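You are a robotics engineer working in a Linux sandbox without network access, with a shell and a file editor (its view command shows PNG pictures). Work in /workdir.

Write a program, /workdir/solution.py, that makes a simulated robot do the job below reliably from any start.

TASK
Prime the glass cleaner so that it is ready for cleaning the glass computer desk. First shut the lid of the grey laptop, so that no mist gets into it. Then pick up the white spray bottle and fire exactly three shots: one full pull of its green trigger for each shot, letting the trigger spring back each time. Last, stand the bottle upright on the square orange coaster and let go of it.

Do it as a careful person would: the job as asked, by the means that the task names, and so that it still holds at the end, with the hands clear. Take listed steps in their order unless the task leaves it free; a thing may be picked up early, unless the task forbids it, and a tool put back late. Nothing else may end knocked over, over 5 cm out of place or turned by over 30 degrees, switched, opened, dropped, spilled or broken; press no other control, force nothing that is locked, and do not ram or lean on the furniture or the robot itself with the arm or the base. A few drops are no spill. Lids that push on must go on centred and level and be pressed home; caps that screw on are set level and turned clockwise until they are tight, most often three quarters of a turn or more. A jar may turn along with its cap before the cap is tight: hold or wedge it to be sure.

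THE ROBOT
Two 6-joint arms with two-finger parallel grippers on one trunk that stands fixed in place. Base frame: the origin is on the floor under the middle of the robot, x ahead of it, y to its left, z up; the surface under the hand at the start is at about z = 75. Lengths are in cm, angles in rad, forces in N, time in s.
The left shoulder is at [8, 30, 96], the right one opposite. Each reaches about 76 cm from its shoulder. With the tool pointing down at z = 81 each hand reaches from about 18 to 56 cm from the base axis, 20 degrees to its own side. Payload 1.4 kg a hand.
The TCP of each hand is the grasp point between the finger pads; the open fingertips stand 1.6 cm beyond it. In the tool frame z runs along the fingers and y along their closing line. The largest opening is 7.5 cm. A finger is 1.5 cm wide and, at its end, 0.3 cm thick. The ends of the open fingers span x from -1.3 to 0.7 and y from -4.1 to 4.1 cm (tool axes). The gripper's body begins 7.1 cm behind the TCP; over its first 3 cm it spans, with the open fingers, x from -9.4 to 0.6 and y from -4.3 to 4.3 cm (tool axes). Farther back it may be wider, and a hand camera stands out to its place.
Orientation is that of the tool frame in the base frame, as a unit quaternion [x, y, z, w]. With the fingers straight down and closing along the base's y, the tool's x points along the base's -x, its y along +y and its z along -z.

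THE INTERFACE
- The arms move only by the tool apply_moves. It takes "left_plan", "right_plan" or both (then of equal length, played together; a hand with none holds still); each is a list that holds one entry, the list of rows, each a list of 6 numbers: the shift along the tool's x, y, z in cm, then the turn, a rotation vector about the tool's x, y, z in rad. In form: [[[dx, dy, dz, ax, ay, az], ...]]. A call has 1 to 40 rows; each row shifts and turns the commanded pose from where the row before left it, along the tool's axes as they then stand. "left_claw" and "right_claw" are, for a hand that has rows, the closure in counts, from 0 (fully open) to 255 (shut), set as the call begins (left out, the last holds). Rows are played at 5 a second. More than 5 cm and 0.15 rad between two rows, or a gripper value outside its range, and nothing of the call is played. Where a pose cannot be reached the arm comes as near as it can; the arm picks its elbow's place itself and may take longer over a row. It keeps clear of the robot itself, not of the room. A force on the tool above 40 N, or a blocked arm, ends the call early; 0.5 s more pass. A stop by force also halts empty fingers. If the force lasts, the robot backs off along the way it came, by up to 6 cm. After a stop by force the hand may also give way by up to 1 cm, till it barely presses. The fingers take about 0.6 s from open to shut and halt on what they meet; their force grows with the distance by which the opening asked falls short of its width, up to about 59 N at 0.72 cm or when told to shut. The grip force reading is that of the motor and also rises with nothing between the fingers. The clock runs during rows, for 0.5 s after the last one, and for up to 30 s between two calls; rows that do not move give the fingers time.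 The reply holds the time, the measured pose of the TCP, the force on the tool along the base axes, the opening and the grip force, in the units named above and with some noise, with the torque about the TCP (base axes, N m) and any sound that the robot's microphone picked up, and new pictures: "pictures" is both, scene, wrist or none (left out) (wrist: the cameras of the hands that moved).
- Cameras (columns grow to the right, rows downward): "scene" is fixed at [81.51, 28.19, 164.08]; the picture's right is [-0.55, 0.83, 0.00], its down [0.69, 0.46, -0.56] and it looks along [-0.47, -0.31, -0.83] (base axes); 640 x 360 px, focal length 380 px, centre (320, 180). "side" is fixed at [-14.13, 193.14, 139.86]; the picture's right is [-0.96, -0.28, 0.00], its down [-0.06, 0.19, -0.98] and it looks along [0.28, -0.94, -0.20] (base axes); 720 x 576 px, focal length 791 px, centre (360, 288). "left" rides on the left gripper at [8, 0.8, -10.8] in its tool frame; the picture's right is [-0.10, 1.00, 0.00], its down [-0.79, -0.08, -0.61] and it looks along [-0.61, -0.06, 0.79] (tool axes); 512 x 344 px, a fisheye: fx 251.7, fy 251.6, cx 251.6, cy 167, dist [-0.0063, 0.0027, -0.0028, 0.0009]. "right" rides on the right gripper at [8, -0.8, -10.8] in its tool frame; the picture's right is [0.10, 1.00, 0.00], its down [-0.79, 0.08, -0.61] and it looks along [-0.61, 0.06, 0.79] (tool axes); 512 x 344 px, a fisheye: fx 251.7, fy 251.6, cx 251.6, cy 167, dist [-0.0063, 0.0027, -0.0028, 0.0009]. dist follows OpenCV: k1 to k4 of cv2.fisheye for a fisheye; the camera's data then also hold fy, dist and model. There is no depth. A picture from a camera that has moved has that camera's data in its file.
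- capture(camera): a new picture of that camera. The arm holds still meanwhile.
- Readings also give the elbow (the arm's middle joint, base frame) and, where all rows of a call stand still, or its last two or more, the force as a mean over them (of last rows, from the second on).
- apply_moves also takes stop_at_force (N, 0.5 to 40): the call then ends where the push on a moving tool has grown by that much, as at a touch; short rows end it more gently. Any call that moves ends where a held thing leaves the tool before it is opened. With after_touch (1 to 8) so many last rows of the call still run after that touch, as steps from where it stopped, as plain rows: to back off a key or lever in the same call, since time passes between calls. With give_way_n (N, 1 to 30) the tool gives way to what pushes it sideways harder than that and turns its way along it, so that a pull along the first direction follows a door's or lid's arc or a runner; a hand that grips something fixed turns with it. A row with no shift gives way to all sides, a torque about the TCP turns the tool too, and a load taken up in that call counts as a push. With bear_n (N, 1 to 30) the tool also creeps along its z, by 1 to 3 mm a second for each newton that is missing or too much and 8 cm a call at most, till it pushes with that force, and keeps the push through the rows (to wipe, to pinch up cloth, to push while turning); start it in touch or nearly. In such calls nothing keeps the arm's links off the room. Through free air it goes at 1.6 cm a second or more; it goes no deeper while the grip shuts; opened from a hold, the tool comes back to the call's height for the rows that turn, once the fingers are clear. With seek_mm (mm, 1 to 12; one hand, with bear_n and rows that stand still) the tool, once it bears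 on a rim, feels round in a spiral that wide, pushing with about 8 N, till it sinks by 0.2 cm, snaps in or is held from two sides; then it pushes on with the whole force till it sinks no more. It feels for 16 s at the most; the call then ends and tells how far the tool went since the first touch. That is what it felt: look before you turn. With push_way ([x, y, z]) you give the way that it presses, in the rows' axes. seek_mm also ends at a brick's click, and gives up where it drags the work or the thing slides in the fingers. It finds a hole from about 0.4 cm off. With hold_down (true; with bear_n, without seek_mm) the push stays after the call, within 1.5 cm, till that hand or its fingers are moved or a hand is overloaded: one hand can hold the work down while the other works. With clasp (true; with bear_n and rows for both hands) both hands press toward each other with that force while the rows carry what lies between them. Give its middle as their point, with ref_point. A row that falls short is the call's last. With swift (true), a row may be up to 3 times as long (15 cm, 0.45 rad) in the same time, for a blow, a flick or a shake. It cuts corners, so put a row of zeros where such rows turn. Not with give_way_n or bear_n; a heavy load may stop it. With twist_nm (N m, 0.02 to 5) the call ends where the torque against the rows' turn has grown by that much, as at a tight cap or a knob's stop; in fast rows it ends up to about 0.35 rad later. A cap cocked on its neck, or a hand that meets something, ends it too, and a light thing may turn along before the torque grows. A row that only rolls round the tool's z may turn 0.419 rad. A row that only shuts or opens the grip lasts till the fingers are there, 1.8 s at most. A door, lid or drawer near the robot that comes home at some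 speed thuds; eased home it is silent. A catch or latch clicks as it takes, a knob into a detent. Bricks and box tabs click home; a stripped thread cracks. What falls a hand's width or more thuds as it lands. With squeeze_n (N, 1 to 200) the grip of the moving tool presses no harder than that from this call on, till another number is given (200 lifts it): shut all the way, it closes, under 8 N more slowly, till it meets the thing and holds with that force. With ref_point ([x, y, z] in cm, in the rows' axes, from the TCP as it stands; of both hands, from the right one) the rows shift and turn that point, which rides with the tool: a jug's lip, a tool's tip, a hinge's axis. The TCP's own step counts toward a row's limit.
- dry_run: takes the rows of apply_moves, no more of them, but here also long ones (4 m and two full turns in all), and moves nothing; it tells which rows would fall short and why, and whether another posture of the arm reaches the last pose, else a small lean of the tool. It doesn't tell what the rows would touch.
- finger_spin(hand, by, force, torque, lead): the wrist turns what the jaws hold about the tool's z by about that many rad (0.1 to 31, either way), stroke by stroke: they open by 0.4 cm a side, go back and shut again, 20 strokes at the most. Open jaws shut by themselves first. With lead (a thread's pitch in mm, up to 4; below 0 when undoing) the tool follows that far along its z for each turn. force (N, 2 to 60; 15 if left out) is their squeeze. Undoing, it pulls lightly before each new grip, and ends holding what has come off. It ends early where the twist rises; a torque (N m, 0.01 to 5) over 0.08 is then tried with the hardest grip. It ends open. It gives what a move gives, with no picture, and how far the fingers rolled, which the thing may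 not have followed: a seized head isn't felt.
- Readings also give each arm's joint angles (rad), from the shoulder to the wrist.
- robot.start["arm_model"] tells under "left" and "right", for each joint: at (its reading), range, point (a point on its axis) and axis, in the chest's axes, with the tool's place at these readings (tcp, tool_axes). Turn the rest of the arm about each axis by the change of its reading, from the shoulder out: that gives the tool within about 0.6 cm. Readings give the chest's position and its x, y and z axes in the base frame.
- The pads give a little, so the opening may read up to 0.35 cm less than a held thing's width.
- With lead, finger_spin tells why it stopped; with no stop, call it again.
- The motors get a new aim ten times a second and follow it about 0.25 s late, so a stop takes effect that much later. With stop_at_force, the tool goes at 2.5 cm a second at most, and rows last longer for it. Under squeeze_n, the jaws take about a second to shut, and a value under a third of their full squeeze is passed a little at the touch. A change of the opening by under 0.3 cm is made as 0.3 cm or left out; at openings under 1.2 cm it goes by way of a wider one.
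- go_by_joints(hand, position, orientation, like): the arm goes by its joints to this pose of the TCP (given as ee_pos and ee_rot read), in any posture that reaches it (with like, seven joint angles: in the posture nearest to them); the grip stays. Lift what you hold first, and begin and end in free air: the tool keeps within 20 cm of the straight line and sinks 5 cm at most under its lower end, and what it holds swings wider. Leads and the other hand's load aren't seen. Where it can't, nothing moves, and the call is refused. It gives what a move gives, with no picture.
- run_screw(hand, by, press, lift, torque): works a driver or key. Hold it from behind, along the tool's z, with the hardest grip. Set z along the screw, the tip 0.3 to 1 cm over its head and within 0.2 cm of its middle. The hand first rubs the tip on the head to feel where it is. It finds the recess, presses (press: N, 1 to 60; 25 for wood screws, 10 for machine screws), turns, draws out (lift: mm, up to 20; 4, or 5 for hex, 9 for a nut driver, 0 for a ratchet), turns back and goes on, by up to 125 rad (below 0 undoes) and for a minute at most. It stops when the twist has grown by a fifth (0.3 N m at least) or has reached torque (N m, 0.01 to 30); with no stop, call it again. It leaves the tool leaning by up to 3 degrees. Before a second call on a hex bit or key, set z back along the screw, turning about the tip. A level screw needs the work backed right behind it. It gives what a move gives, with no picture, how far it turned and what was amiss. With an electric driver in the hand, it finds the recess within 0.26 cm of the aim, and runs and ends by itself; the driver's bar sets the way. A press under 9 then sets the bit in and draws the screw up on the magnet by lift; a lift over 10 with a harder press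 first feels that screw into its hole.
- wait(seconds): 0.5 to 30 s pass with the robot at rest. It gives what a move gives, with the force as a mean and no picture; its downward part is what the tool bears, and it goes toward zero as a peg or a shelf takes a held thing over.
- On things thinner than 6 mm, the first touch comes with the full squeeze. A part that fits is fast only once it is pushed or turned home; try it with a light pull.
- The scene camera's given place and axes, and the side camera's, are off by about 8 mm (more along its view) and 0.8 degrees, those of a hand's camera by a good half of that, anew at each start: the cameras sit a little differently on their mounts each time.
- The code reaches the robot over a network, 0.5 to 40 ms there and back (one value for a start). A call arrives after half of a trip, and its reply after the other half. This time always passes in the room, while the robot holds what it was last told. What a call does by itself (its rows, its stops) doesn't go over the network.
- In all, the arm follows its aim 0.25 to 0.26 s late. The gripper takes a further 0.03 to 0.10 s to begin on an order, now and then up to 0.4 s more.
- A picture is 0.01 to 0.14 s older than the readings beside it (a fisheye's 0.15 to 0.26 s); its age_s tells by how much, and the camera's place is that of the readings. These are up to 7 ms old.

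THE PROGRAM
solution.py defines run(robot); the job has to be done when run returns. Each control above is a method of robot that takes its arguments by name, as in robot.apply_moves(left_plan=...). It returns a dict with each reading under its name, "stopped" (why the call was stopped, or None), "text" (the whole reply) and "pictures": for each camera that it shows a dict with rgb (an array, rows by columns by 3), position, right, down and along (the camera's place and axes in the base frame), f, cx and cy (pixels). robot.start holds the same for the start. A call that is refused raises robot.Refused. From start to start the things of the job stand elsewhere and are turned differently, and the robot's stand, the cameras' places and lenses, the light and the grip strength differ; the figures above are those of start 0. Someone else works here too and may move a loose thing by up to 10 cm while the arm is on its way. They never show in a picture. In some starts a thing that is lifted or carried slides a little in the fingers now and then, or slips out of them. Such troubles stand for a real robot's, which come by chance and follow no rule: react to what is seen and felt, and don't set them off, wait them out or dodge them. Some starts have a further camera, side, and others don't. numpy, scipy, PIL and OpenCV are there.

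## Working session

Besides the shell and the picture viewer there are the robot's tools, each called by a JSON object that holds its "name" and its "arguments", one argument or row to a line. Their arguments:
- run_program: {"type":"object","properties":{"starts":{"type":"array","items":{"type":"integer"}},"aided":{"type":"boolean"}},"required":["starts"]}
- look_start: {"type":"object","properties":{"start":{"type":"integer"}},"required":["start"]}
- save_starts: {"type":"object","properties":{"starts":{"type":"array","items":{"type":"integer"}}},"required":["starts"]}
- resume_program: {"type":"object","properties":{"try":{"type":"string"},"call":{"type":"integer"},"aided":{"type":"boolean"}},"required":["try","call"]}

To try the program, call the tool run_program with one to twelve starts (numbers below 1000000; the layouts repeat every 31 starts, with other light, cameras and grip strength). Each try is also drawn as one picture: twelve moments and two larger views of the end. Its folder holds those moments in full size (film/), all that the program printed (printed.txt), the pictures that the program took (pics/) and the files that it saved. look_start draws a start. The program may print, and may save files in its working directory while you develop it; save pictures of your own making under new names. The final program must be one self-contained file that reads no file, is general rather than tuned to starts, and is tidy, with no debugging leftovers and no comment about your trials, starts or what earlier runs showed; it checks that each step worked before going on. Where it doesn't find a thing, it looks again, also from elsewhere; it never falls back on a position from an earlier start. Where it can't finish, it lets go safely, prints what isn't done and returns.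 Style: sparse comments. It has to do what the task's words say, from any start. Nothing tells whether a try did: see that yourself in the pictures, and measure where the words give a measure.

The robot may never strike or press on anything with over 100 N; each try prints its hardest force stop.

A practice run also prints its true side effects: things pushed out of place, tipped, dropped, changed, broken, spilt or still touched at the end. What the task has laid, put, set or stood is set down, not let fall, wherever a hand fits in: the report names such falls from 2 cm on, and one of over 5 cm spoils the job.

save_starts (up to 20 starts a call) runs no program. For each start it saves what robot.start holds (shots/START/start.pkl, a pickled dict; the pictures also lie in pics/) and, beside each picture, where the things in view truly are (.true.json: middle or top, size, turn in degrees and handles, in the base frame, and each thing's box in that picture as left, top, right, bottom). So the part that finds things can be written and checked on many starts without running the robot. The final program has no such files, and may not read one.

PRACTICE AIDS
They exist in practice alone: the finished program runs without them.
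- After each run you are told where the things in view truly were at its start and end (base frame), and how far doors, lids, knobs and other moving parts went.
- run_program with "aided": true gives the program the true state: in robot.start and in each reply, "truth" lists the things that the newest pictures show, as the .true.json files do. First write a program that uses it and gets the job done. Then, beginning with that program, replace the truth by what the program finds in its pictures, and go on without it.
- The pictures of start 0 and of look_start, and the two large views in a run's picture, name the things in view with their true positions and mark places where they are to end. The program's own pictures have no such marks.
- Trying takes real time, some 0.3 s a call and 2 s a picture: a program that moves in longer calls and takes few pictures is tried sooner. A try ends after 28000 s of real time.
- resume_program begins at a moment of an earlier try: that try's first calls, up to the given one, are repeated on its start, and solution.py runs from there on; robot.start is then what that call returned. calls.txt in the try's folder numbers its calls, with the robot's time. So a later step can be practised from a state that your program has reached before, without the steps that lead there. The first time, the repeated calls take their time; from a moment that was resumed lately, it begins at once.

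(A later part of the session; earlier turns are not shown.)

View /workdir/v/ends.png

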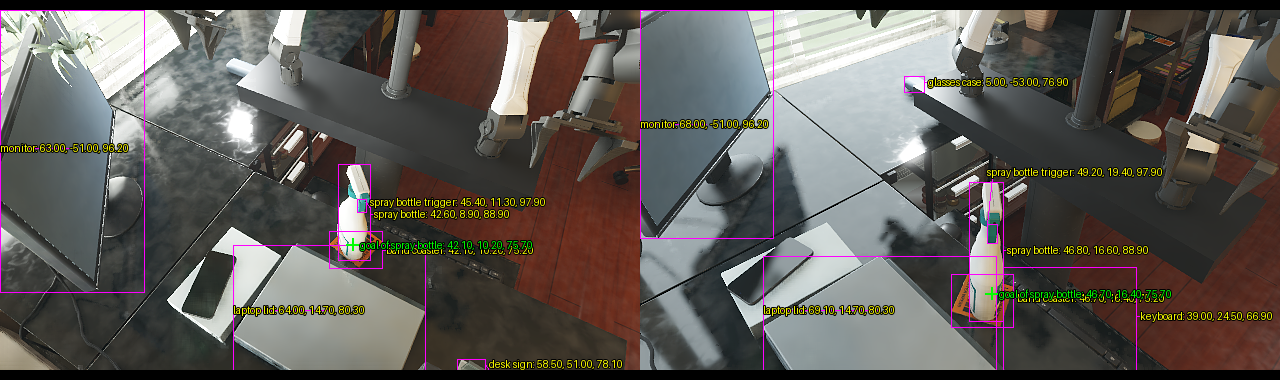

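{"name": "run_program", "arguments": {
  "starts": [7007,7008,7009,7011,7013,7014,7015,7016,7017,7018,7019]
}}

```text
start 7007: the program ran to its end; ended at 285 s after 162 calls; force stops 0; side effects: none; picture: runs/026_start7007/film.png
truly, at the start (base frame, cm): laptop lid middle [69.7, 14.7, 90.0], turned to 60.0 degrees (shut 0.0, open 115.0); spray bottle middle [39.0, -4.0, 88.5], turned -61.0 degrees; spray bottle trigger middle [37.2, -0.8, 97.5], turned to -0.0 degrees (shut 0.0, open 20.0); band coaster middle [40.0, 14.8, 75.2], turned 107.0 degrees; keyboard middle [34.0, 24.5, 66.9], turned -89.0 degrees; keyboard tray middle [36.8, 18.0, 65.2], slid to 21.0 (shut 0.0, open 24.0); desk sign middle [58.5, 51.0, 78.1], turned -94.0 degrees; laptop middle [64.0, 14.7, 78.9], turned -90.0 degrees; laptop stand middle [63.0, 14.5, 76.5], turned -90.0 degrees; monitor middle [63.0, -51.0, 96.2], turned -137.0 degrees; computer mouse middle [32.5, -5.5, 67.5], turned -70.0 degrees; note block middle [66.0, -11.0, 77.0], turned -93.0 degrees; mobile phone middle [69.0, -13.0, 79.4], turned -75.0 degrees; monitor power button middle [43.5, -66.8, 84.6], slid to -0.0 (shut 0.0, open 0.2); computer middle [76.5, 47.5, 88.1], turned 0.0 degrees; headphones middle [76.5, 48.0, 104.4], turned -20.0 degrees
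truly, at the end (base frame, cm): laptop lid middle [64.0, 14.7, 80.3], turned to -0.0 degrees (shut 0.0, open 115.0); spray bottle middle [40.1, 15.1, 88.9], turned -122.0 degrees; spray bottle trigger middle [42.0, 18.2, 97.9], turned to -0.0 degrees (shut 0.0, open 20.0); band coaster middle [40.0, 14.8, 75.2], turned 107.0 degrees; monitor middle [63.0, -51.0, 96.2], turned -137.0 degrees; monitor power button middle [43.5, -66.8, 84.6], slid to -0.0 (shut 0.0, open 0.2); desk sign middle [58.5, 51.0, 78.1], turned -94.0 degrees
truly, parts that move: laptop lid turns from 0 (shut) to 115 (open) degrees: 60 at the start, -0 to 60 on the way, -0 at the end; spray bottle trigger turns from 0 (shut) to 20 (open) degrees: -0 at the start, -0 to 20 on the way, -0 at the end; keyboard tray slides from 0 (shut) to 240 (open) mm: 210 at the start, 210 to 210 on the way, 210 at the end; monitor power button slides from 0 (shut) to 2 (open) mm: -0 at the start, -0 to -0 on the way, -0 at the end; computer disc tray slides from 0 (shut) to 135 (open) mm: 0 at the start, 0 to 0 on the way, 0 at the end
Done.

start 7008: the program ran to its end; ended at 215 s after 126 calls; force stops 0; side effects: none; picture: runs/026_start7008/film.png
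truly, at the start (base frame, cm): laptop lid middle [74.7, 9.7, 90.0], turned to 60.0 degrees (shut 0.0, open 115.0); spray bottle middle [48.7, -4.1, 88.5], turned 109.0 degrees; spray bottle trigger middle [49.8, -7.6, 97.5], turned to -0.0 degrees (shut 0.0, open 20.0); band coaster middle [44.7, 14.5, 75.2], turned -15.0 degrees; keyboard middle [39.0, 19.5, 66.9], turned -89.0 degrees; computer mouse middle [37.5, -10.5, 67.5], turned -70.0 degrees; keyboard tray middle [41.8, 13.0, 65.2], slid to 21.0 (shut 0.0, open 24.0); desk sign middle [63.5, 46.0, 78.1], turned -94.0 degrees; note block middle [71.0, -16.0, 77.0], turned -93.0 degrees; laptop stand middle [68.0, 9.5, 76.5], turned -90.0 degrees; laptop middle [69.0, 9.7, 78.9], turned -90.0 degrees; mobile phone middle [74.0, -18.0, 79.4], turned -75.0 degrees; monitor middle [68.0, -56.0, 96.2], turned -137.0 degrees; computer disc tray middle [81.5, 32.5, 95.3], slid to 0.0 (shut 0.0, open 13.5); computer middle [81.5, 42.5, 88.1], turned 0.0 degrees; headphones middle [81.5, 43.0, 104.4], turned -20.0 degrees
truly, at the end (base frame, cm): laptop lid middle [69.0, 9.7, 80.3], turned to -0.0 degrees (shut 0.0, open 115.0); spray bottle middle [44.8, 14.5, 88.9], turned 161.0 degrees; spray bottle trigger middle [48.3, 13.3, 97.9], turned to -0.0 degrees (shut 0.0, open 20.0); band coaster middle [44.7, 14.5, 75.2], turned -15.0 degrees; monitor middle [68.0, -56.0, 96.2], turned -137.0 degrees; monitor power button middle [48.5, -71.8, 84.6], slid to -0.0 (shut 0.0, open 0.2); glasses case middle [5.0, -58.0, 76.9], turned -90.0 degrees
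truly, parts that move: laptop lid turns from 0 (shut) to 115 (open) degrees: 60 at the start, -0 to 60 on the way, -0 at the end; spray bottle trigger turns from 0 (shut) to 20 (open) degrees: -0 at the start, -0 to 20 on the way, -0 at the end; keyboard tray slides from 0 (shut) to 240 (open) mm: 210 at the start, 210 to 210 on the way, 210 at the end; computer disc tray slides from 0 (shut) to 135 (open) mm: 0 at the start, 0 to 0 on the way, 0 at the end; looper clear footswitch slides from 0 (shut) to 4 (open) mm: -0 at the start, -0 to -0 on the way, -0 at the end; monitor power button slides from 0 (shut) to 2 (open) mm: -0 at the start, -0 to -0 on the way, -0 at the end; computer power button slides from 0 (shut) to 2 (open) mm: -0 at the start, -0 to -0 on the way, -0 at the end; computer eject button slides from 0 (shut) to 2 (open) mm: -0 at the start, -0 to -0 on the way, -0 at the end
Done.

start 7009: the program ran to its end; ended at 227 s after 142 calls; force stops 0; side effects: none; picture: runs/026_start7009/film.png
truly, at the start (base frame, cm): laptop lid middle [69.7, 14.7, 90.0], turned to 60.0 degrees (shut 0.0, open 115.0); spray bottle middle [42.7, -16.4, 88.5], turned -162.0 degrees; spray bottle trigger middle [46.2, -15.3, 97.5], turned to -0.0 degrees (shut 0.0, open 20.0); band coaster middle [41.4, 8.9, 75.2], turned -49.0 degrees; keyboard middle [34.0, 24.5, 66.9], turned -89.0 degrees; keyboard tray middle [36.8, 18.0, 65.2], slid to 21.0 (shut 0.0, open 24.0); desk sign middle [58.5, 51.0, 78.1], turned -94.0 degrees; laptop middle [64.0, 14.7, 78.9], turned -90.0 degrees; laptop stand middle [63.0, 14.5, 76.5], turned -90.0 degrees; computer mouse middle [32.5, -5.5, 67.5], turned -70.0 degrees; monitor middle [63.0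, -51.0, 96.2], turned -137.0 degrees; note block middle [66.0, -11.0, 77.0], turned -93.0 degrees; mobile phone middle [69.0, -13.0, 79.4], turned -75.0 degrees; monitor power button middle [43.5, -66.8, 84.6], slid to -0.0 (shut 0.0, open 0.2); computer middle [76.5, 47.5, 88.1], turned 0.0 degrees; headphones middle [76.5, 48.0, 104.4], turned -20.0 degrees
truly, at the end (base frame, cm): laptop lid middle [64.0, 14.7, 80.3], turned to -0.0 degrees (shut 0.0, open 115.0); spray bottle middle [41.6, 9.1, 88.9], turned -131.0 degrees; spray bottle trigger middle [44.0, 11.9, 97.9], turned to -0.0 degrees (shut 0.0, open 20.0); band coaster middle [41.4, 8.9, 75.2], turned -49.0 degrees; monitor middle [63.0, -51.0, 96.2], turned -137.0 degrees; monitor power button middle [43.5, -66.8, 84.6], slid to -0.0 (shut 0.0, open 0.2); desk sign middle [58.5, 51.0, 78.1], turned -94.0 degrees
truly, parts that move: laptop lid turns from 0 (shut) to 115 (open) degrees: 60 at the start, -0 to 60 on the way, -0 at the end; spray bottle trigger turns from 0 (shut) to 20 (open) degrees: -0 at the start, -0 to 20 on the way, -0 at the end; keyboard tray slides from 0 (shut) to 240 (open) mm: 210 at the start, 210 to 210 on the way, 210 at the end; monitor power button slides from 0 (shut) to 2 (open) mm: -0 at the start, -0 to -0 on the way, -0 at the end; computer disc tray slides from 0 (shut) to 135 (open) mm: 0 at the start, 0 to 0 on the way, 0 at the end
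Done.

start 7011: the program ran to its end; ended at 208 s after 119 calls; force stops 0; side effects: none; picture: runs/026_start7011/film.png
truly, at the start (base frame, cm): laptop lid middle [69.7, 9.7, 90.0], turned to 60.0 degrees (shut 0.0, open 115.0); spray bottle middle [42.2, -26.3, 88.5], turned -168.0 degrees; spray bottle trigger middle [45.8, -25.6, 97.5], turned to -0.0 degrees (shut 0.0, open 20.0); band coaster middle [39.1, 5.9, 75.2], turned -93.0 degrees; keyboard middle [34.0, 19.5, 66.9], turned -89.0 degrees; desk sign middle [58.5, 46.0, 78.1], turned -94.0 degrees; computer mouse middle [32.5, -10.5, 67.5], turned -70.0 degrees; keyboard tray middle [36.8, 13.0, 65.2], slid to 21.0 (shut 0.0, open 24.0); laptop middle [64.0, 9.7, 78.9], turned -90.0 degrees; laptop stand middle [63.0, 9.5, 76.5], turned -90.0 degrees; computer middle [76.5, 42.5, 88.1], turned 0.0 degrees; note block middle [66.0, -16.0, 77.0], turned -93.0 degrees; headphones middle [76.5, 43.0, 104.4], turned -20.0 degrees; mobile phone middle [69.0, -18.0, 79.4], turned -75.0 degrees; monitor middle [63.0, -56.0, 96.2], turned -137.0 degrees; glasses case middle [0.0, -58.0, 76.9], turned -90.0 degrees
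truly, at the end (base frame, cm): laptop lid middle [64.0, 9.7, 80.3], turned to -0.0 degrees (shut 0.0, open 115.0); spray bottle middle [39.2, 5.9, 88.9], turned -131.0 degrees; spray bottle trigger middle [41.6, 8.7, 97.9], turned to -0.0 degrees (shut 0.0, open 20.0); band coaster middle [39.1, 5.9, 75.2], turned -93.0 degrees; monitor middle [63.0, -56.0, 96.2], turned -137.0 degrees; monitor power button middle [43.5, -71.8, 84.6], slid to -0.0 (shut 0.0, open 0.2); desk sign middle [58.5, 46.0, 78.1], turned -94.0 degrees
truly, parts that move: laptop lid turns from 0 (shut) to 115 (open) degrees: 60 at the start, -0 to 60 on the way, -0 at the end; spray bottle trigger turns from 0 (shut) to 20 (open) degrees: -0 at the start, -0 to 20 on the way, -0 at the end; keyboard tray slides from 0 (shut) to 240 (open) mm: 210 at the start, 210 to 210 on the way, 210 at the end; looper clear footswitch slides from 0 (shut) to 4 (open) mm: -0 at the start, -0 to -0 on the way, -0 at the end; monitor power button slides from 0 (shut) to 2 (open) mm: -0 at the start, -0 to -0 on the way, -0 at the end; computer disc tray slides from 0 (shut) to 135 (open) mm: 0 at the start, 0 to 0 on the way, 0 at the end
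Done.

start 7013: the program ran to its end; ended at 275 s after 155 calls; force stops 0; side effects: none; picture: runs/026_start7013/film.png
truly, at the start (base frame, cm): laptop lid middle [64.7, 14.7, 90.0], turned to 60.0 degrees (shut 0.0, open 115.0); spray bottle middle [39.9, -10.6, 88.5], turned 47.0 degrees; spray bottle trigger middle [37.4, -13.3, 97.5], turned to -0.0 degrees (shut 0.0, open 20.0); band coaster middle [36.1, 4.5, 75.2], turned -156.0 degrees; keyboard middle [29.0, 24.5, 66.9], turned -89.0 degrees; laptop middle [59.0, 14.7, 78.9], turned -90.0 degrees; laptop stand middle [58.0, 14.5, 76.5], turned -90.0 degrees; desk sign middle [53.5, 51.0, 78.1], turned -94.0 degrees; keyboard tray middle [31.8, 18.0, 65.2], slid to 21.0 (shut 0.0, open 24.0); monitor middle [58.0, -51.0, 96.2], turned -137.0 degrees; note block middle [61.0, -11.0, 77.0], turned -93.0 degrees; mobile phone middle [64.0, -13.0, 79.4], turned -75.0 degrees; computer disc tray middle [71.5, 37.5, 95.3], slid to 0.0 (shut 0.0, open 13.5); computer mouse middle [27.5, -5.5, 67.5], turned -70.0 degrees; computer middle [71.5, 47.5, 88.1], turned 0.0 degrees; computer eject button middle [76.5, 31.7, 92.8], slid to -0.0 (shut 0.0, open 0.2)
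truly, at the end (base frame, cm): laptop lid middle [59.1, 14.7, 80.3], turned to -0.0 degrees (shut 0.0, open 115.0); spray bottle middle [36.6, 4.4, 88.9], turned 161.0 degrees; spray bottle trigger middle [40.0, 3.3, 97.9], turned to -0.0 degrees (shut 0.0, open 20.0); band coaster middle [36.1, 4.5, 75.2], turned -156.0 degrees; monitor middle [58.0, -51.0, 96.2], turned -137.0 degrees; monitor power button middle [38.5, -66.8, 84.6], slid to -0.0 (shut 0.0, open 0.2); desk sign middle [53.5, 51.0, 78.1], turned -94.0 degrees; headphones middle [71.5, 48.0, 104.4], turned -20.0 degrees; computer disc tray middle [71.5, 37.5, 95.3], slid to 0.0 (shut 0.0, open 13.5); keyboard middle [29.0, 24.5, 66.9], turned -89.0 degrees
truly, parts that move: laptop lid turns from 0 (shut) to 115 (open) degrees: 60 at the start, -0 to 60 on the way, -0 at the end; spray bottle trigger turns from 0 (shut) to 20 (open) degrees: -0 at the start, -0 to 20 on the way, -0 at the end; keyboard tray slides from 0 (shut) to 240 (open) mm: 210 at the start, 210 to 210 on the way, 210 at the end; computer disc tray slides from 0 (shut) to 135 (open) mm: 0 at the start, 0 to 0 on the way, 0 at the end; computer eject button slides from 0 (shut) to 2 (open) mm: -0 at the start, -0 to -0 on the way, -0 at the end; monitor power button slides from 0 (shut) to 2 (open) mm: -0 at the start, -0 to -0 on the way, -0 at the end; computer power button slides from 0 (shut) to 2 (open) mm: -0 at the start, -0 to -0 on the way, -0 at the end
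Done.

start 7014: the program ran to its end; ended at 207 s after 111 calls; force stops 0; side effects: none; picture: runs/026_start7014/film.png
truly, at the start (base frame, cm): laptop lid middle [69.7, 14.7, 90.0], turned to 60.0 degrees (shut 0.0, open 115.0); spray bottle middle [44.9, -14.5, 88.5], turned 99.0 degrees; spray bottle trigger middle [45.5, -18.2, 97.5], turned to -0.0 degrees (shut 0.0, open 20.0); band coaster middle [41.9, 11.8, 75.2], turned -26.0 degrees; keyboard middle [34.0, 24.5, 66.9], turned -89.0 degrees; keyboard tray middle [36.8, 18.0, 65.2], slid to 21.0 (shut 0.0, open 24.0); desk sign middle [58.5, 51.0, 78.1], turned -94.0 degrees; laptop middle [64.0, 14.7, 78.9], turned -90.0 degrees; laptop stand middle [63.0, 14.5, 76.5], turned -90.0 degrees; monitor middle [63.0, -51.0, 96.2], turned -137.0 degrees; computer mouse middle [32.5, -5.5, 67.5], turned -70.0 degrees; note block middle [66.0, -11.0, 77.0], turned -93.0 degrees; mobile phone middle [69.0, -13.0, 79.4], turned -75.0 degrees; computer disc tray middle [76.5, 37.5, 95.3], slid to 0.0 (shut 0.0, open 13.5); computer middle [76.5, 47.5, 88.1], turned 0.0 degrees; headphones middle [76.5, 48.0, 104.4], turned -20.0 degrees
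truly, at the end (base frame, cm): laptop lid middle [64.1, 14.7, 80.3], turned to -0.0 degrees (shut 0.0, open 115.0); spray bottle middle [41.7, 11.6, 88.9], turned 169.0 degrees; spray bottle trigger middle [45.3, 10.9, 97.9], turned to -0.0 degrees (shut 0.0, open 20.0); band coaster middle [41.9, 11.8, 75.2], turned -26.0 degrees; monitor middle [63.0, -51.0, 96.2], turned -137.0 degrees; monitor power button middle [43.5, -66.8, 84.6], slid to -0.0 (shut 0.0, open 0.2); desk sign middle [58.5, 51.0, 78.1], turned -94.0 degrees; keyboard middle [34.0, 24.5, 66.9], turned -89.0 degrees
truly, parts that move: laptop lid turns from 0 (shut) to 115 (open) degrees: 60 at the start, -0 to 60 on the way, -0 at the end; spray bottle trigger turns from 0 (shut) to 20 (open) degrees: -0 at the start, -0 to 20 on the way, -0 at the end; keyboard tray slides from 0 (shut) to 240 (open) mm: 210 at the start, 210 to 210 on the way, 210 at the end; computer disc tray slides from 0 (shut) to 135 (open) mm: 0 at the start, 0 to 0 on the way, 0 at the end; monitor power button slides from 0 (shut) to 2 (open) mm: -0 at the start, -0 to -0 on the way, -0 at the end; computer power button slides from 0 (shut) to 2 (open) mm: -0 at the start, -0 to -0 on the way, -0 at the end; computer eject button slides from 0 (shut) to 2 (open) mm: -0 at the start, -0 to -0 on the way, -0 at the end
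Done.

start 7015: the program ran to its end; ended at 202 s after 108 calls; force stops 0; side effects: none; picture: runs/026_start7015/film.png
truly, at the start (base frame, cm): laptop lid middle [64.7, 14.7, 90.0], turned to 60.0 degrees (shut 0.0, open 115.0); spray bottle middle [33.8, -8.1, 88.5], turned 85.0 degrees; spray bottle trigger middle [33.5, -11.8, 97.5], turned to -0.0 degrees (shut 0.0, open 20.0); band coaster middle [35.8, 8.9, 75.2], turned -66.0 degrees; keyboard middle [29.0, 24.5, 66.9], turned -89.0 degrees; laptop middle [59.0, 14.7, 78.9], turned -90.0 degrees; laptop stand middle [58.0, 14.5, 76.5], turned -90.0 degrees; desk sign middle [53.5, 51.0, 78.1], turned -94.0 degrees; keyboard tray middle [31.8, 18.0, 65.2], slid to 21.0 (shut 0.0, open 24.0); monitor middle [58.0, -51.0, 96.2], turned -137.0 degrees; note block middle [61.0, -11.0, 77.0], turned -93.0 degrees; mobile phone middle [64.0, -13.0, 79.4], turned -75.0 degrees; computer disc tray middle [71.5, 37.5, 95.3], slid to 0.0 (shut 0.0, open 13.5); computer mouse middle [27.5, -5.5, 67.5], turned -70.0 degrees; computer middle [71.5, 47.5, 88.1], turned 0.0 degrees; computer eject button middle [76.5, 31.7, 92.8], slid to -0.0 (shut 0.0, open 0.2)
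truly, at the end (base frame, cm): laptop lid middle [59.1, 14.7, 80.3], turned to -0.0 degrees (shut 0.0, open 115.0); spray bottle middle [36.4, 9.3, 88.9], turned 140.0 degrees; spray bottle trigger middle [39.2, 7.0, 97.9], turned to -0.0 degrees (shut 0.0, open 20.0); band coaster middle [35.8, 8.9, 75.2], turned -66.0 degrees; monitor middle [58.0, -51.0, 96.2], turned -137.0 degrees; monitor power button middle [38.5, -66.8, 84.6], slid to -0.0 (shut 0.0, open 0.2); desk sign middle [53.5, 51.0, 78.1], turned -94.0 degrees; headphones middle [71.5, 48.0, 104.4], turned -20.0 degrees; computer disc tray middle [71.5, 37.5, 95.3], slid to 0.0 (shut 0.0, open 13.5); keyboard middle [29.0, 24.5, 66.9], turned -89.0 degrees
truly, parts that move: laptop lid turns from 0 (shut) to 115 (open) degrees: 60 at the start, -0 to 60 on the way, -0 at the end; spray bottle trigger turns from 0 (shut) to 20 (open) degrees: -0 at the start, -0 to 20 on the way, -0 at the end; keyboard tray slides from 0 (shut) to 240 (open) mm: 210 at the start, 210 to 210 on the way, 210 at the end; computer disc tray slides from 0 (shut) to 135 (open) mm: 0 at the start, 0 to 0 on the way, 0 at the end; computer eject button slides from 0 (shut) to 2 (open) mm: -0 at the start, -0 to -0 on the way, -0 at the end; monitor power button slides from 0 (shut) to 2 (open) mm: -0 at the start, -0 to -0 on the way, -0 at the end; computer power button slides from 0 (shut) to 2 (open) mm: -0 at the start, -0 to -0 on the way, -0 at the end
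Done.

start 7016: the program ran to its end; ended at 230 s after 127 calls; force stops 0; side effects: none; picture: runs/026_start7016/film.png
truly, at the start (base frame, cm): laptop lid middle [74.7, 14.7, 90.0], turned to 60.0 degrees (shut 0.0, open 115.0); spray bottle middle [49.9, -8.5, 88.5], turned -99.0 degrees; spray bottle trigger middle [50.5, -4.8, 97.5], turned to -0.0 degrees (shut 0.0, open 20.0); band coaster middle [45.6, 6.3, 75.2], turned -1.0 degrees; keyboard middle [39.0, 24.5, 66.9], turned -89.0 degrees; keyboard tray middle [41.8, 18.0, 65.2], slid to 21.0 (shut 0.0, open 24.0); computer mouse middle [37.5, -5.5, 67.5], turned -70.0 degrees; desk sign middle [63.5, 51.0, 78.1], turned -94.0 degrees; laptop stand middle [68.0, 14.5, 76.5], turned -90.0 degrees; laptop middle [69.0, 14.7, 78.9], turned -90.0 degrees; monitor middle [68.0, -51.0, 96.2], turned -137.0 degrees; monitor power button middle [48.5, -66.8, 84.6], slid to -0.0 (shut 0.0, open 0.2); note block middle [71.0, -11.0, 77.0], turned -93.0 degrees; mobile phone middle [74.0, -13.0, 79.4], turned -75.0 degrees; glasses case middle [5.0, -53.0, 76.9], turned -90.0 degrees
truly, at the end (base frame, cm): laptop lid middle [69.0, 14.7, 80.3], turned to -0.0 degrees (shut 0.0, open 115.0); spray bottle middle [47.0, 6.8, 88.9], turned -132.0 degrees; spray bottle trigger middle [49.5, 9.6, 97.9], turned to -0.0 degrees (shut 0.0, open 20.0); band coaster middle [45.6, 6.4, 75.2], turned -1.0 degrees; monitor power button middle [48.5, -66.8, 84.6], slid to -0.0 (shut 0.0, open 0.2); monitor middle [68.0, -51.0, 96.2], turned -137.0 degrees; glasses case middle [5.0, -53.0, 76.9], turned -90.0 degrees
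truly, parts that move: laptop lid turns from 0 (shut) to 115 (open) degrees: 60 at the start, -0 to 60 on the way, -0 at the end; spray bottle trigger turns from 0 (shut) to 20 (open) degrees: -0 at the start, -0 to 20 on the way, -0 at the end; keyboard tray slides from 0 (shut) to 240 (open) mm: 210 at the start, 210 to 210 on the way, 210 at the end; monitor power button slides from 0 (shut) to 2 (open) mm: -0 at the start, -0 to -0 on the way, -0 at the end; computer disc tray slides from 0 (shut) to 135 (open) mm: 0 at the start, 0 to 0 on the way, 0 at the end; computer power button slides from 0 (shut) to 2 (open) mm: -0 at the start, -0 to -0 on the way, -0 at the end
Done.

start 7017: the program ran to its end; ended at 205 s after 108 calls; force stops 0; side effects: none; picture: runs/026_start7017/film.png
truly, at the start (base frame, cm): laptop lid middle [69.7, 9.7, 90.0], turned to 60.0 degrees (shut 0.0, open 115.0); spray bottle middle [42.4, -9.1, 88.5], turned 91.0 degrees; spray bottle trigger middle [42.4, -12.7, 97.5], turned to -0.0 degrees (shut 0.0, open 20.0); band coaster middle [39.7, 3.4, 75.2], turned 80.0 degrees; keyboard middle [34.0, 19.5, 66.9], turned -89.0 degrees; desk sign middle [58.5, 46.0, 78.1], turned -94.0 degrees; keyboard tray middle [36.8, 13.0, 65.2], slid to 21.0 (shut 0.0, open 24.0); computer mouse middle [32.5, -10.5, 67.5], turned -70.0 degrees; note block middle [66.0, -16.0, 77.0], turned -93.0 degrees; mobile phone middle [69.0, -18.0, 79.4], turned -75.0 degrees; laptop middle [64.0, 9.7, 78.9], turned -90.0 degrees; laptop stand middle [63.0, 9.5, 76.5], turned -90.0 degrees; monitor middle [63.0, -56.0, 96.2], turned -137.0 degrees; computer middle [76.5, 42.5, 88.1], turned 0.0 degrees; headphones middle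 [76.5, 43.0, 104.4], turned -20.0 degrees
truly, at the end (base frame, cm): laptop lid middle [64.1, 9.7, 80.3], turned to -0.0 degrees (shut 0.0, open 115.0); spray bottle middle [39.5, 4.2, 88.9], turned 143.0 degrees; spray bottle trigger middle [42.4, 1.9, 97.9], turned to -0.0 degrees (shut 0.0, open 20.0); band coaster middle [39.7, 3.4, 75.2], turned 80.0 degrees; monitor middle [63.0, -56.0, 96.2], turned -137.0 degrees; monitor power button middle [43.5, -71.8, 84.6], slid to -0.0 (shut 0.0, open 0.2); desk sign middle [58.5, 46.0, 78.1], turned -94.0 degrees
truly, parts that move: laptop lid turns from 0 (shut) to 115 (open) degrees: 60 at the start, -0 to 60 on the way, -0 at the end; spray bottle trigger turns from 0 (shut) to 20 (open) degrees: -0 at the start, -0 to 20 on the way, -0 at the end; keyboard tray slides from 0 (shut) to 240 (open) mm: 210 at the start, 210 to 210 on the way, 210 at the end; looper clear footswitch slides from 0 (shut) to 4 (open) mm: -0 at the start, -0 to -0 on the way, -0 at the end; monitor power button slides from 0 (shut) to 2 (open) mm: -0 at the start, -0 to -0 on the way, -0 at the end; computer disc tray slides from 0 (shut) to 135 (open) mm: 0 at the start, 0 to 0 on the way, 0 at the end; computer power button slides from 0 (shut) to 2 (open) mm: -0 at the start, -0 to -0 on the way, -0 at the end; computer eject button slides from 0 (shut) to 2 (open) mm: -0 at the start, -0 to -0 on the way, -0 at the end
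Done.

start 7018: the program ran to its end; ended at 282 s after 170 calls; force stops 0; side effects: none; picture: runs/026_start7018/film.png
truly, at the start (base frame, cm): laptop lid middle [74.7, 14.7, 90.0], turned to 60.0 degrees (shut 0.0, open 115.0); spray bottle middle [52.1, -10.1, 88.5], turned 41.0 degrees; spray bottle trigger middle [49.4, -12.5, 97.5], turned to -0.0 degrees (shut 0.0, open 20.0); band coaster middle [44.4, 6.7, 75.2], turned -174.0 degrees; keyboard middle [39.0, 24.5, 66.9], turned -89.0 degrees; keyboard tray middle [41.8, 18.0, 65.2], slid to 21.0 (shut 0.0, open 24.0); computer mouse middle [37.5, -5.5, 67.5], turned -70.0 degrees; desk sign middle [63.5, 51.0, 78.1], turned -94.0 degrees; laptop stand middle [68.0, 14.5, 76.5], turned -90.0 degrees; laptop middle [69.0, 14.7, 78.9], turned -90.0 degrees; monitor middle [68.0, -51.0, 96.2], turned -137.0 degrees; monitor power button middle [48.5, -66.8, 84.6], slid to -0.0 (shut 0.0, open 0.2); note block middle [71.0, -11.0, 77.0], turned -93.0 degrees; mobile phone middle [74.0, -13.0, 79.4], turned -75.0 degrees; glasses case middle [5.0, -53.0, 76.9], turned -90.0 degrees
truly, at the end (base frame, cm): laptop lid middle [69.0, 14.7, 80.3], turned to -0.0 degrees (shut 0.0, open 115.0); spray bottle middle [44.1, 7.9, 88.9], turned 170.0 degrees; spray bottle trigger middle [47.7, 7.2, 97.9], turned to -0.0 degrees (shut 0.0, open 20.0); band coaster middle [44.4, 6.7, 75.2], turned -174.0 degrees; monitor power button middle [48.5, -66.8, 84.6], slid to -0.0 (shut 0.0, open 0.2); monitor middle [68.0, -51.0, 96.2], turned -137.0 degrees; glasses case middle [5.0, -53.0, 76.9], turned -90.0 degrees
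truly, parts that move: laptop lid turns from 0 (shut) to 115 (open) degrees: 60 at the start, -0 to 60 on the way, -0 at the end; spray bottle trigger turns from 0 (shut) to 20 (open) degrees: -0 at the start, -0 to 20 on the way, -0 at the end; keyboard tray slides from 0 (shut) to 240 (open) mm: 210 at the start, 210 to 210 on the way, 210 at the end; monitor power button slides from 0 (shut) to 2 (open) mm: -0 at the start, -0 to -0 on the way, -0 at the end; computer disc tray slides from 0 (shut) to 135 (open) mm: 0 at the start, 0 to 0 on the way, 0 at the end; computer eject button slides from 0 (shut) to 2 (open) mm: -0 at the start, -0 to -0 on the way, -0 at the end; computer power button slides from 0 (shut) to 2 (open) mm: -0 at the start, -0 to -0 on the way, -0 at the end
Done.

start 7019: the program ran to its end; ended at 204 s after 116 calls; force stops 0; side effects: none; picture: runs/026_start7019/film.png
truly, at the start (base frame, cm): laptop lid middle [74.7, 14.7, 90.0], turned to 60.0 degrees (shut 0.0, open 115.0); spray bottle middle [52.1, -15.2, 88.5], turned -177.0 degrees; spray bottle trigger middle [55.8, -15.0, 97.5], turned to -0.0 degrees (shut 0.0, open 20.0); band coaster middle [45.4, 4.9, 75.2], turned -157.0 degrees; keyboard middle [39.0, 24.5, 66.9], turned -89.0 degrees; keyboard tray middle [41.8, 18.0, 65.2], slid to 21.0 (shut 0.0, open 24.0); computer mouse middle [37.5, -5.5, 67.5], turned -70.0 degrees; desk sign middle [63.5, 51.0, 78.1], turned -94.0 degrees; laptop stand middle [68.0, 14.5, 76.5], turned -90.0 degrees; laptop middle [69.0, 14.7, 78.9], turned -90.0 degrees; monitor middle [68.0, -51.0, 96.2], turned -137.0 degrees; monitor power button middle [48.5, -66.8, 84.6], slid to -0.0 (shut 0.0,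 open 0.2); note block middle [71.0, -11.0, 77.0], turned -93.0 degrees; mobile phone middle [74.0, -13.0, 79.4], turned -75.0 degrees; glasses case middle [5.0, -53.0, 76.9], turned -90.0 degrees
truly, at the end (base frame, cm): laptop lid middle [69.0, 14.7, 80.3], turned to -0.0 degrees (shut 0.0, open 115.0); spray bottle middle [46.0, 5.3, 88.9], turned -141.0 degrees; spray bottle trigger middle [48.9, 7.6, 97.9], turned to -0.0 degrees (shut 0.0, open 20.0); band coaster middle [45.4, 4.9, 75.2], turned -157.0 degrees; monitor power button middle [48.5, -66.8, 84.6], slid to -0.0 (shut 0.0, open 0.2); monitor middle [68.0, -51.0, 96.2], turned -137.0 degrees; glasses case middle [5.0, -53.0, 76.9], turned -90.0 degrees
truly, parts that move: laptop lid turns from 0 (shut) to 115 (open) degrees: 60 at the start, -0 to 60 on the way, -0 at the end; spray bottle trigger turns from 0 (shut) to 20 (open) degrees: -0 at the start, -0 to 20 on the way, -0 at the end; keyboard tray slides from 0 (shut) to 240 (open) mm: 210 at the start, 210 to 210 on the way, 210 at the end; monitor power button slides from 0 (shut) to 2 (open) mm: -0 at the start, -0 to -0 on the way, -0 at the end; computer disc tray slides from 0 (shut) to 135 (open) mm: 0 at the start, 0 to 0 on the way, 0 at the end
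Done.
```

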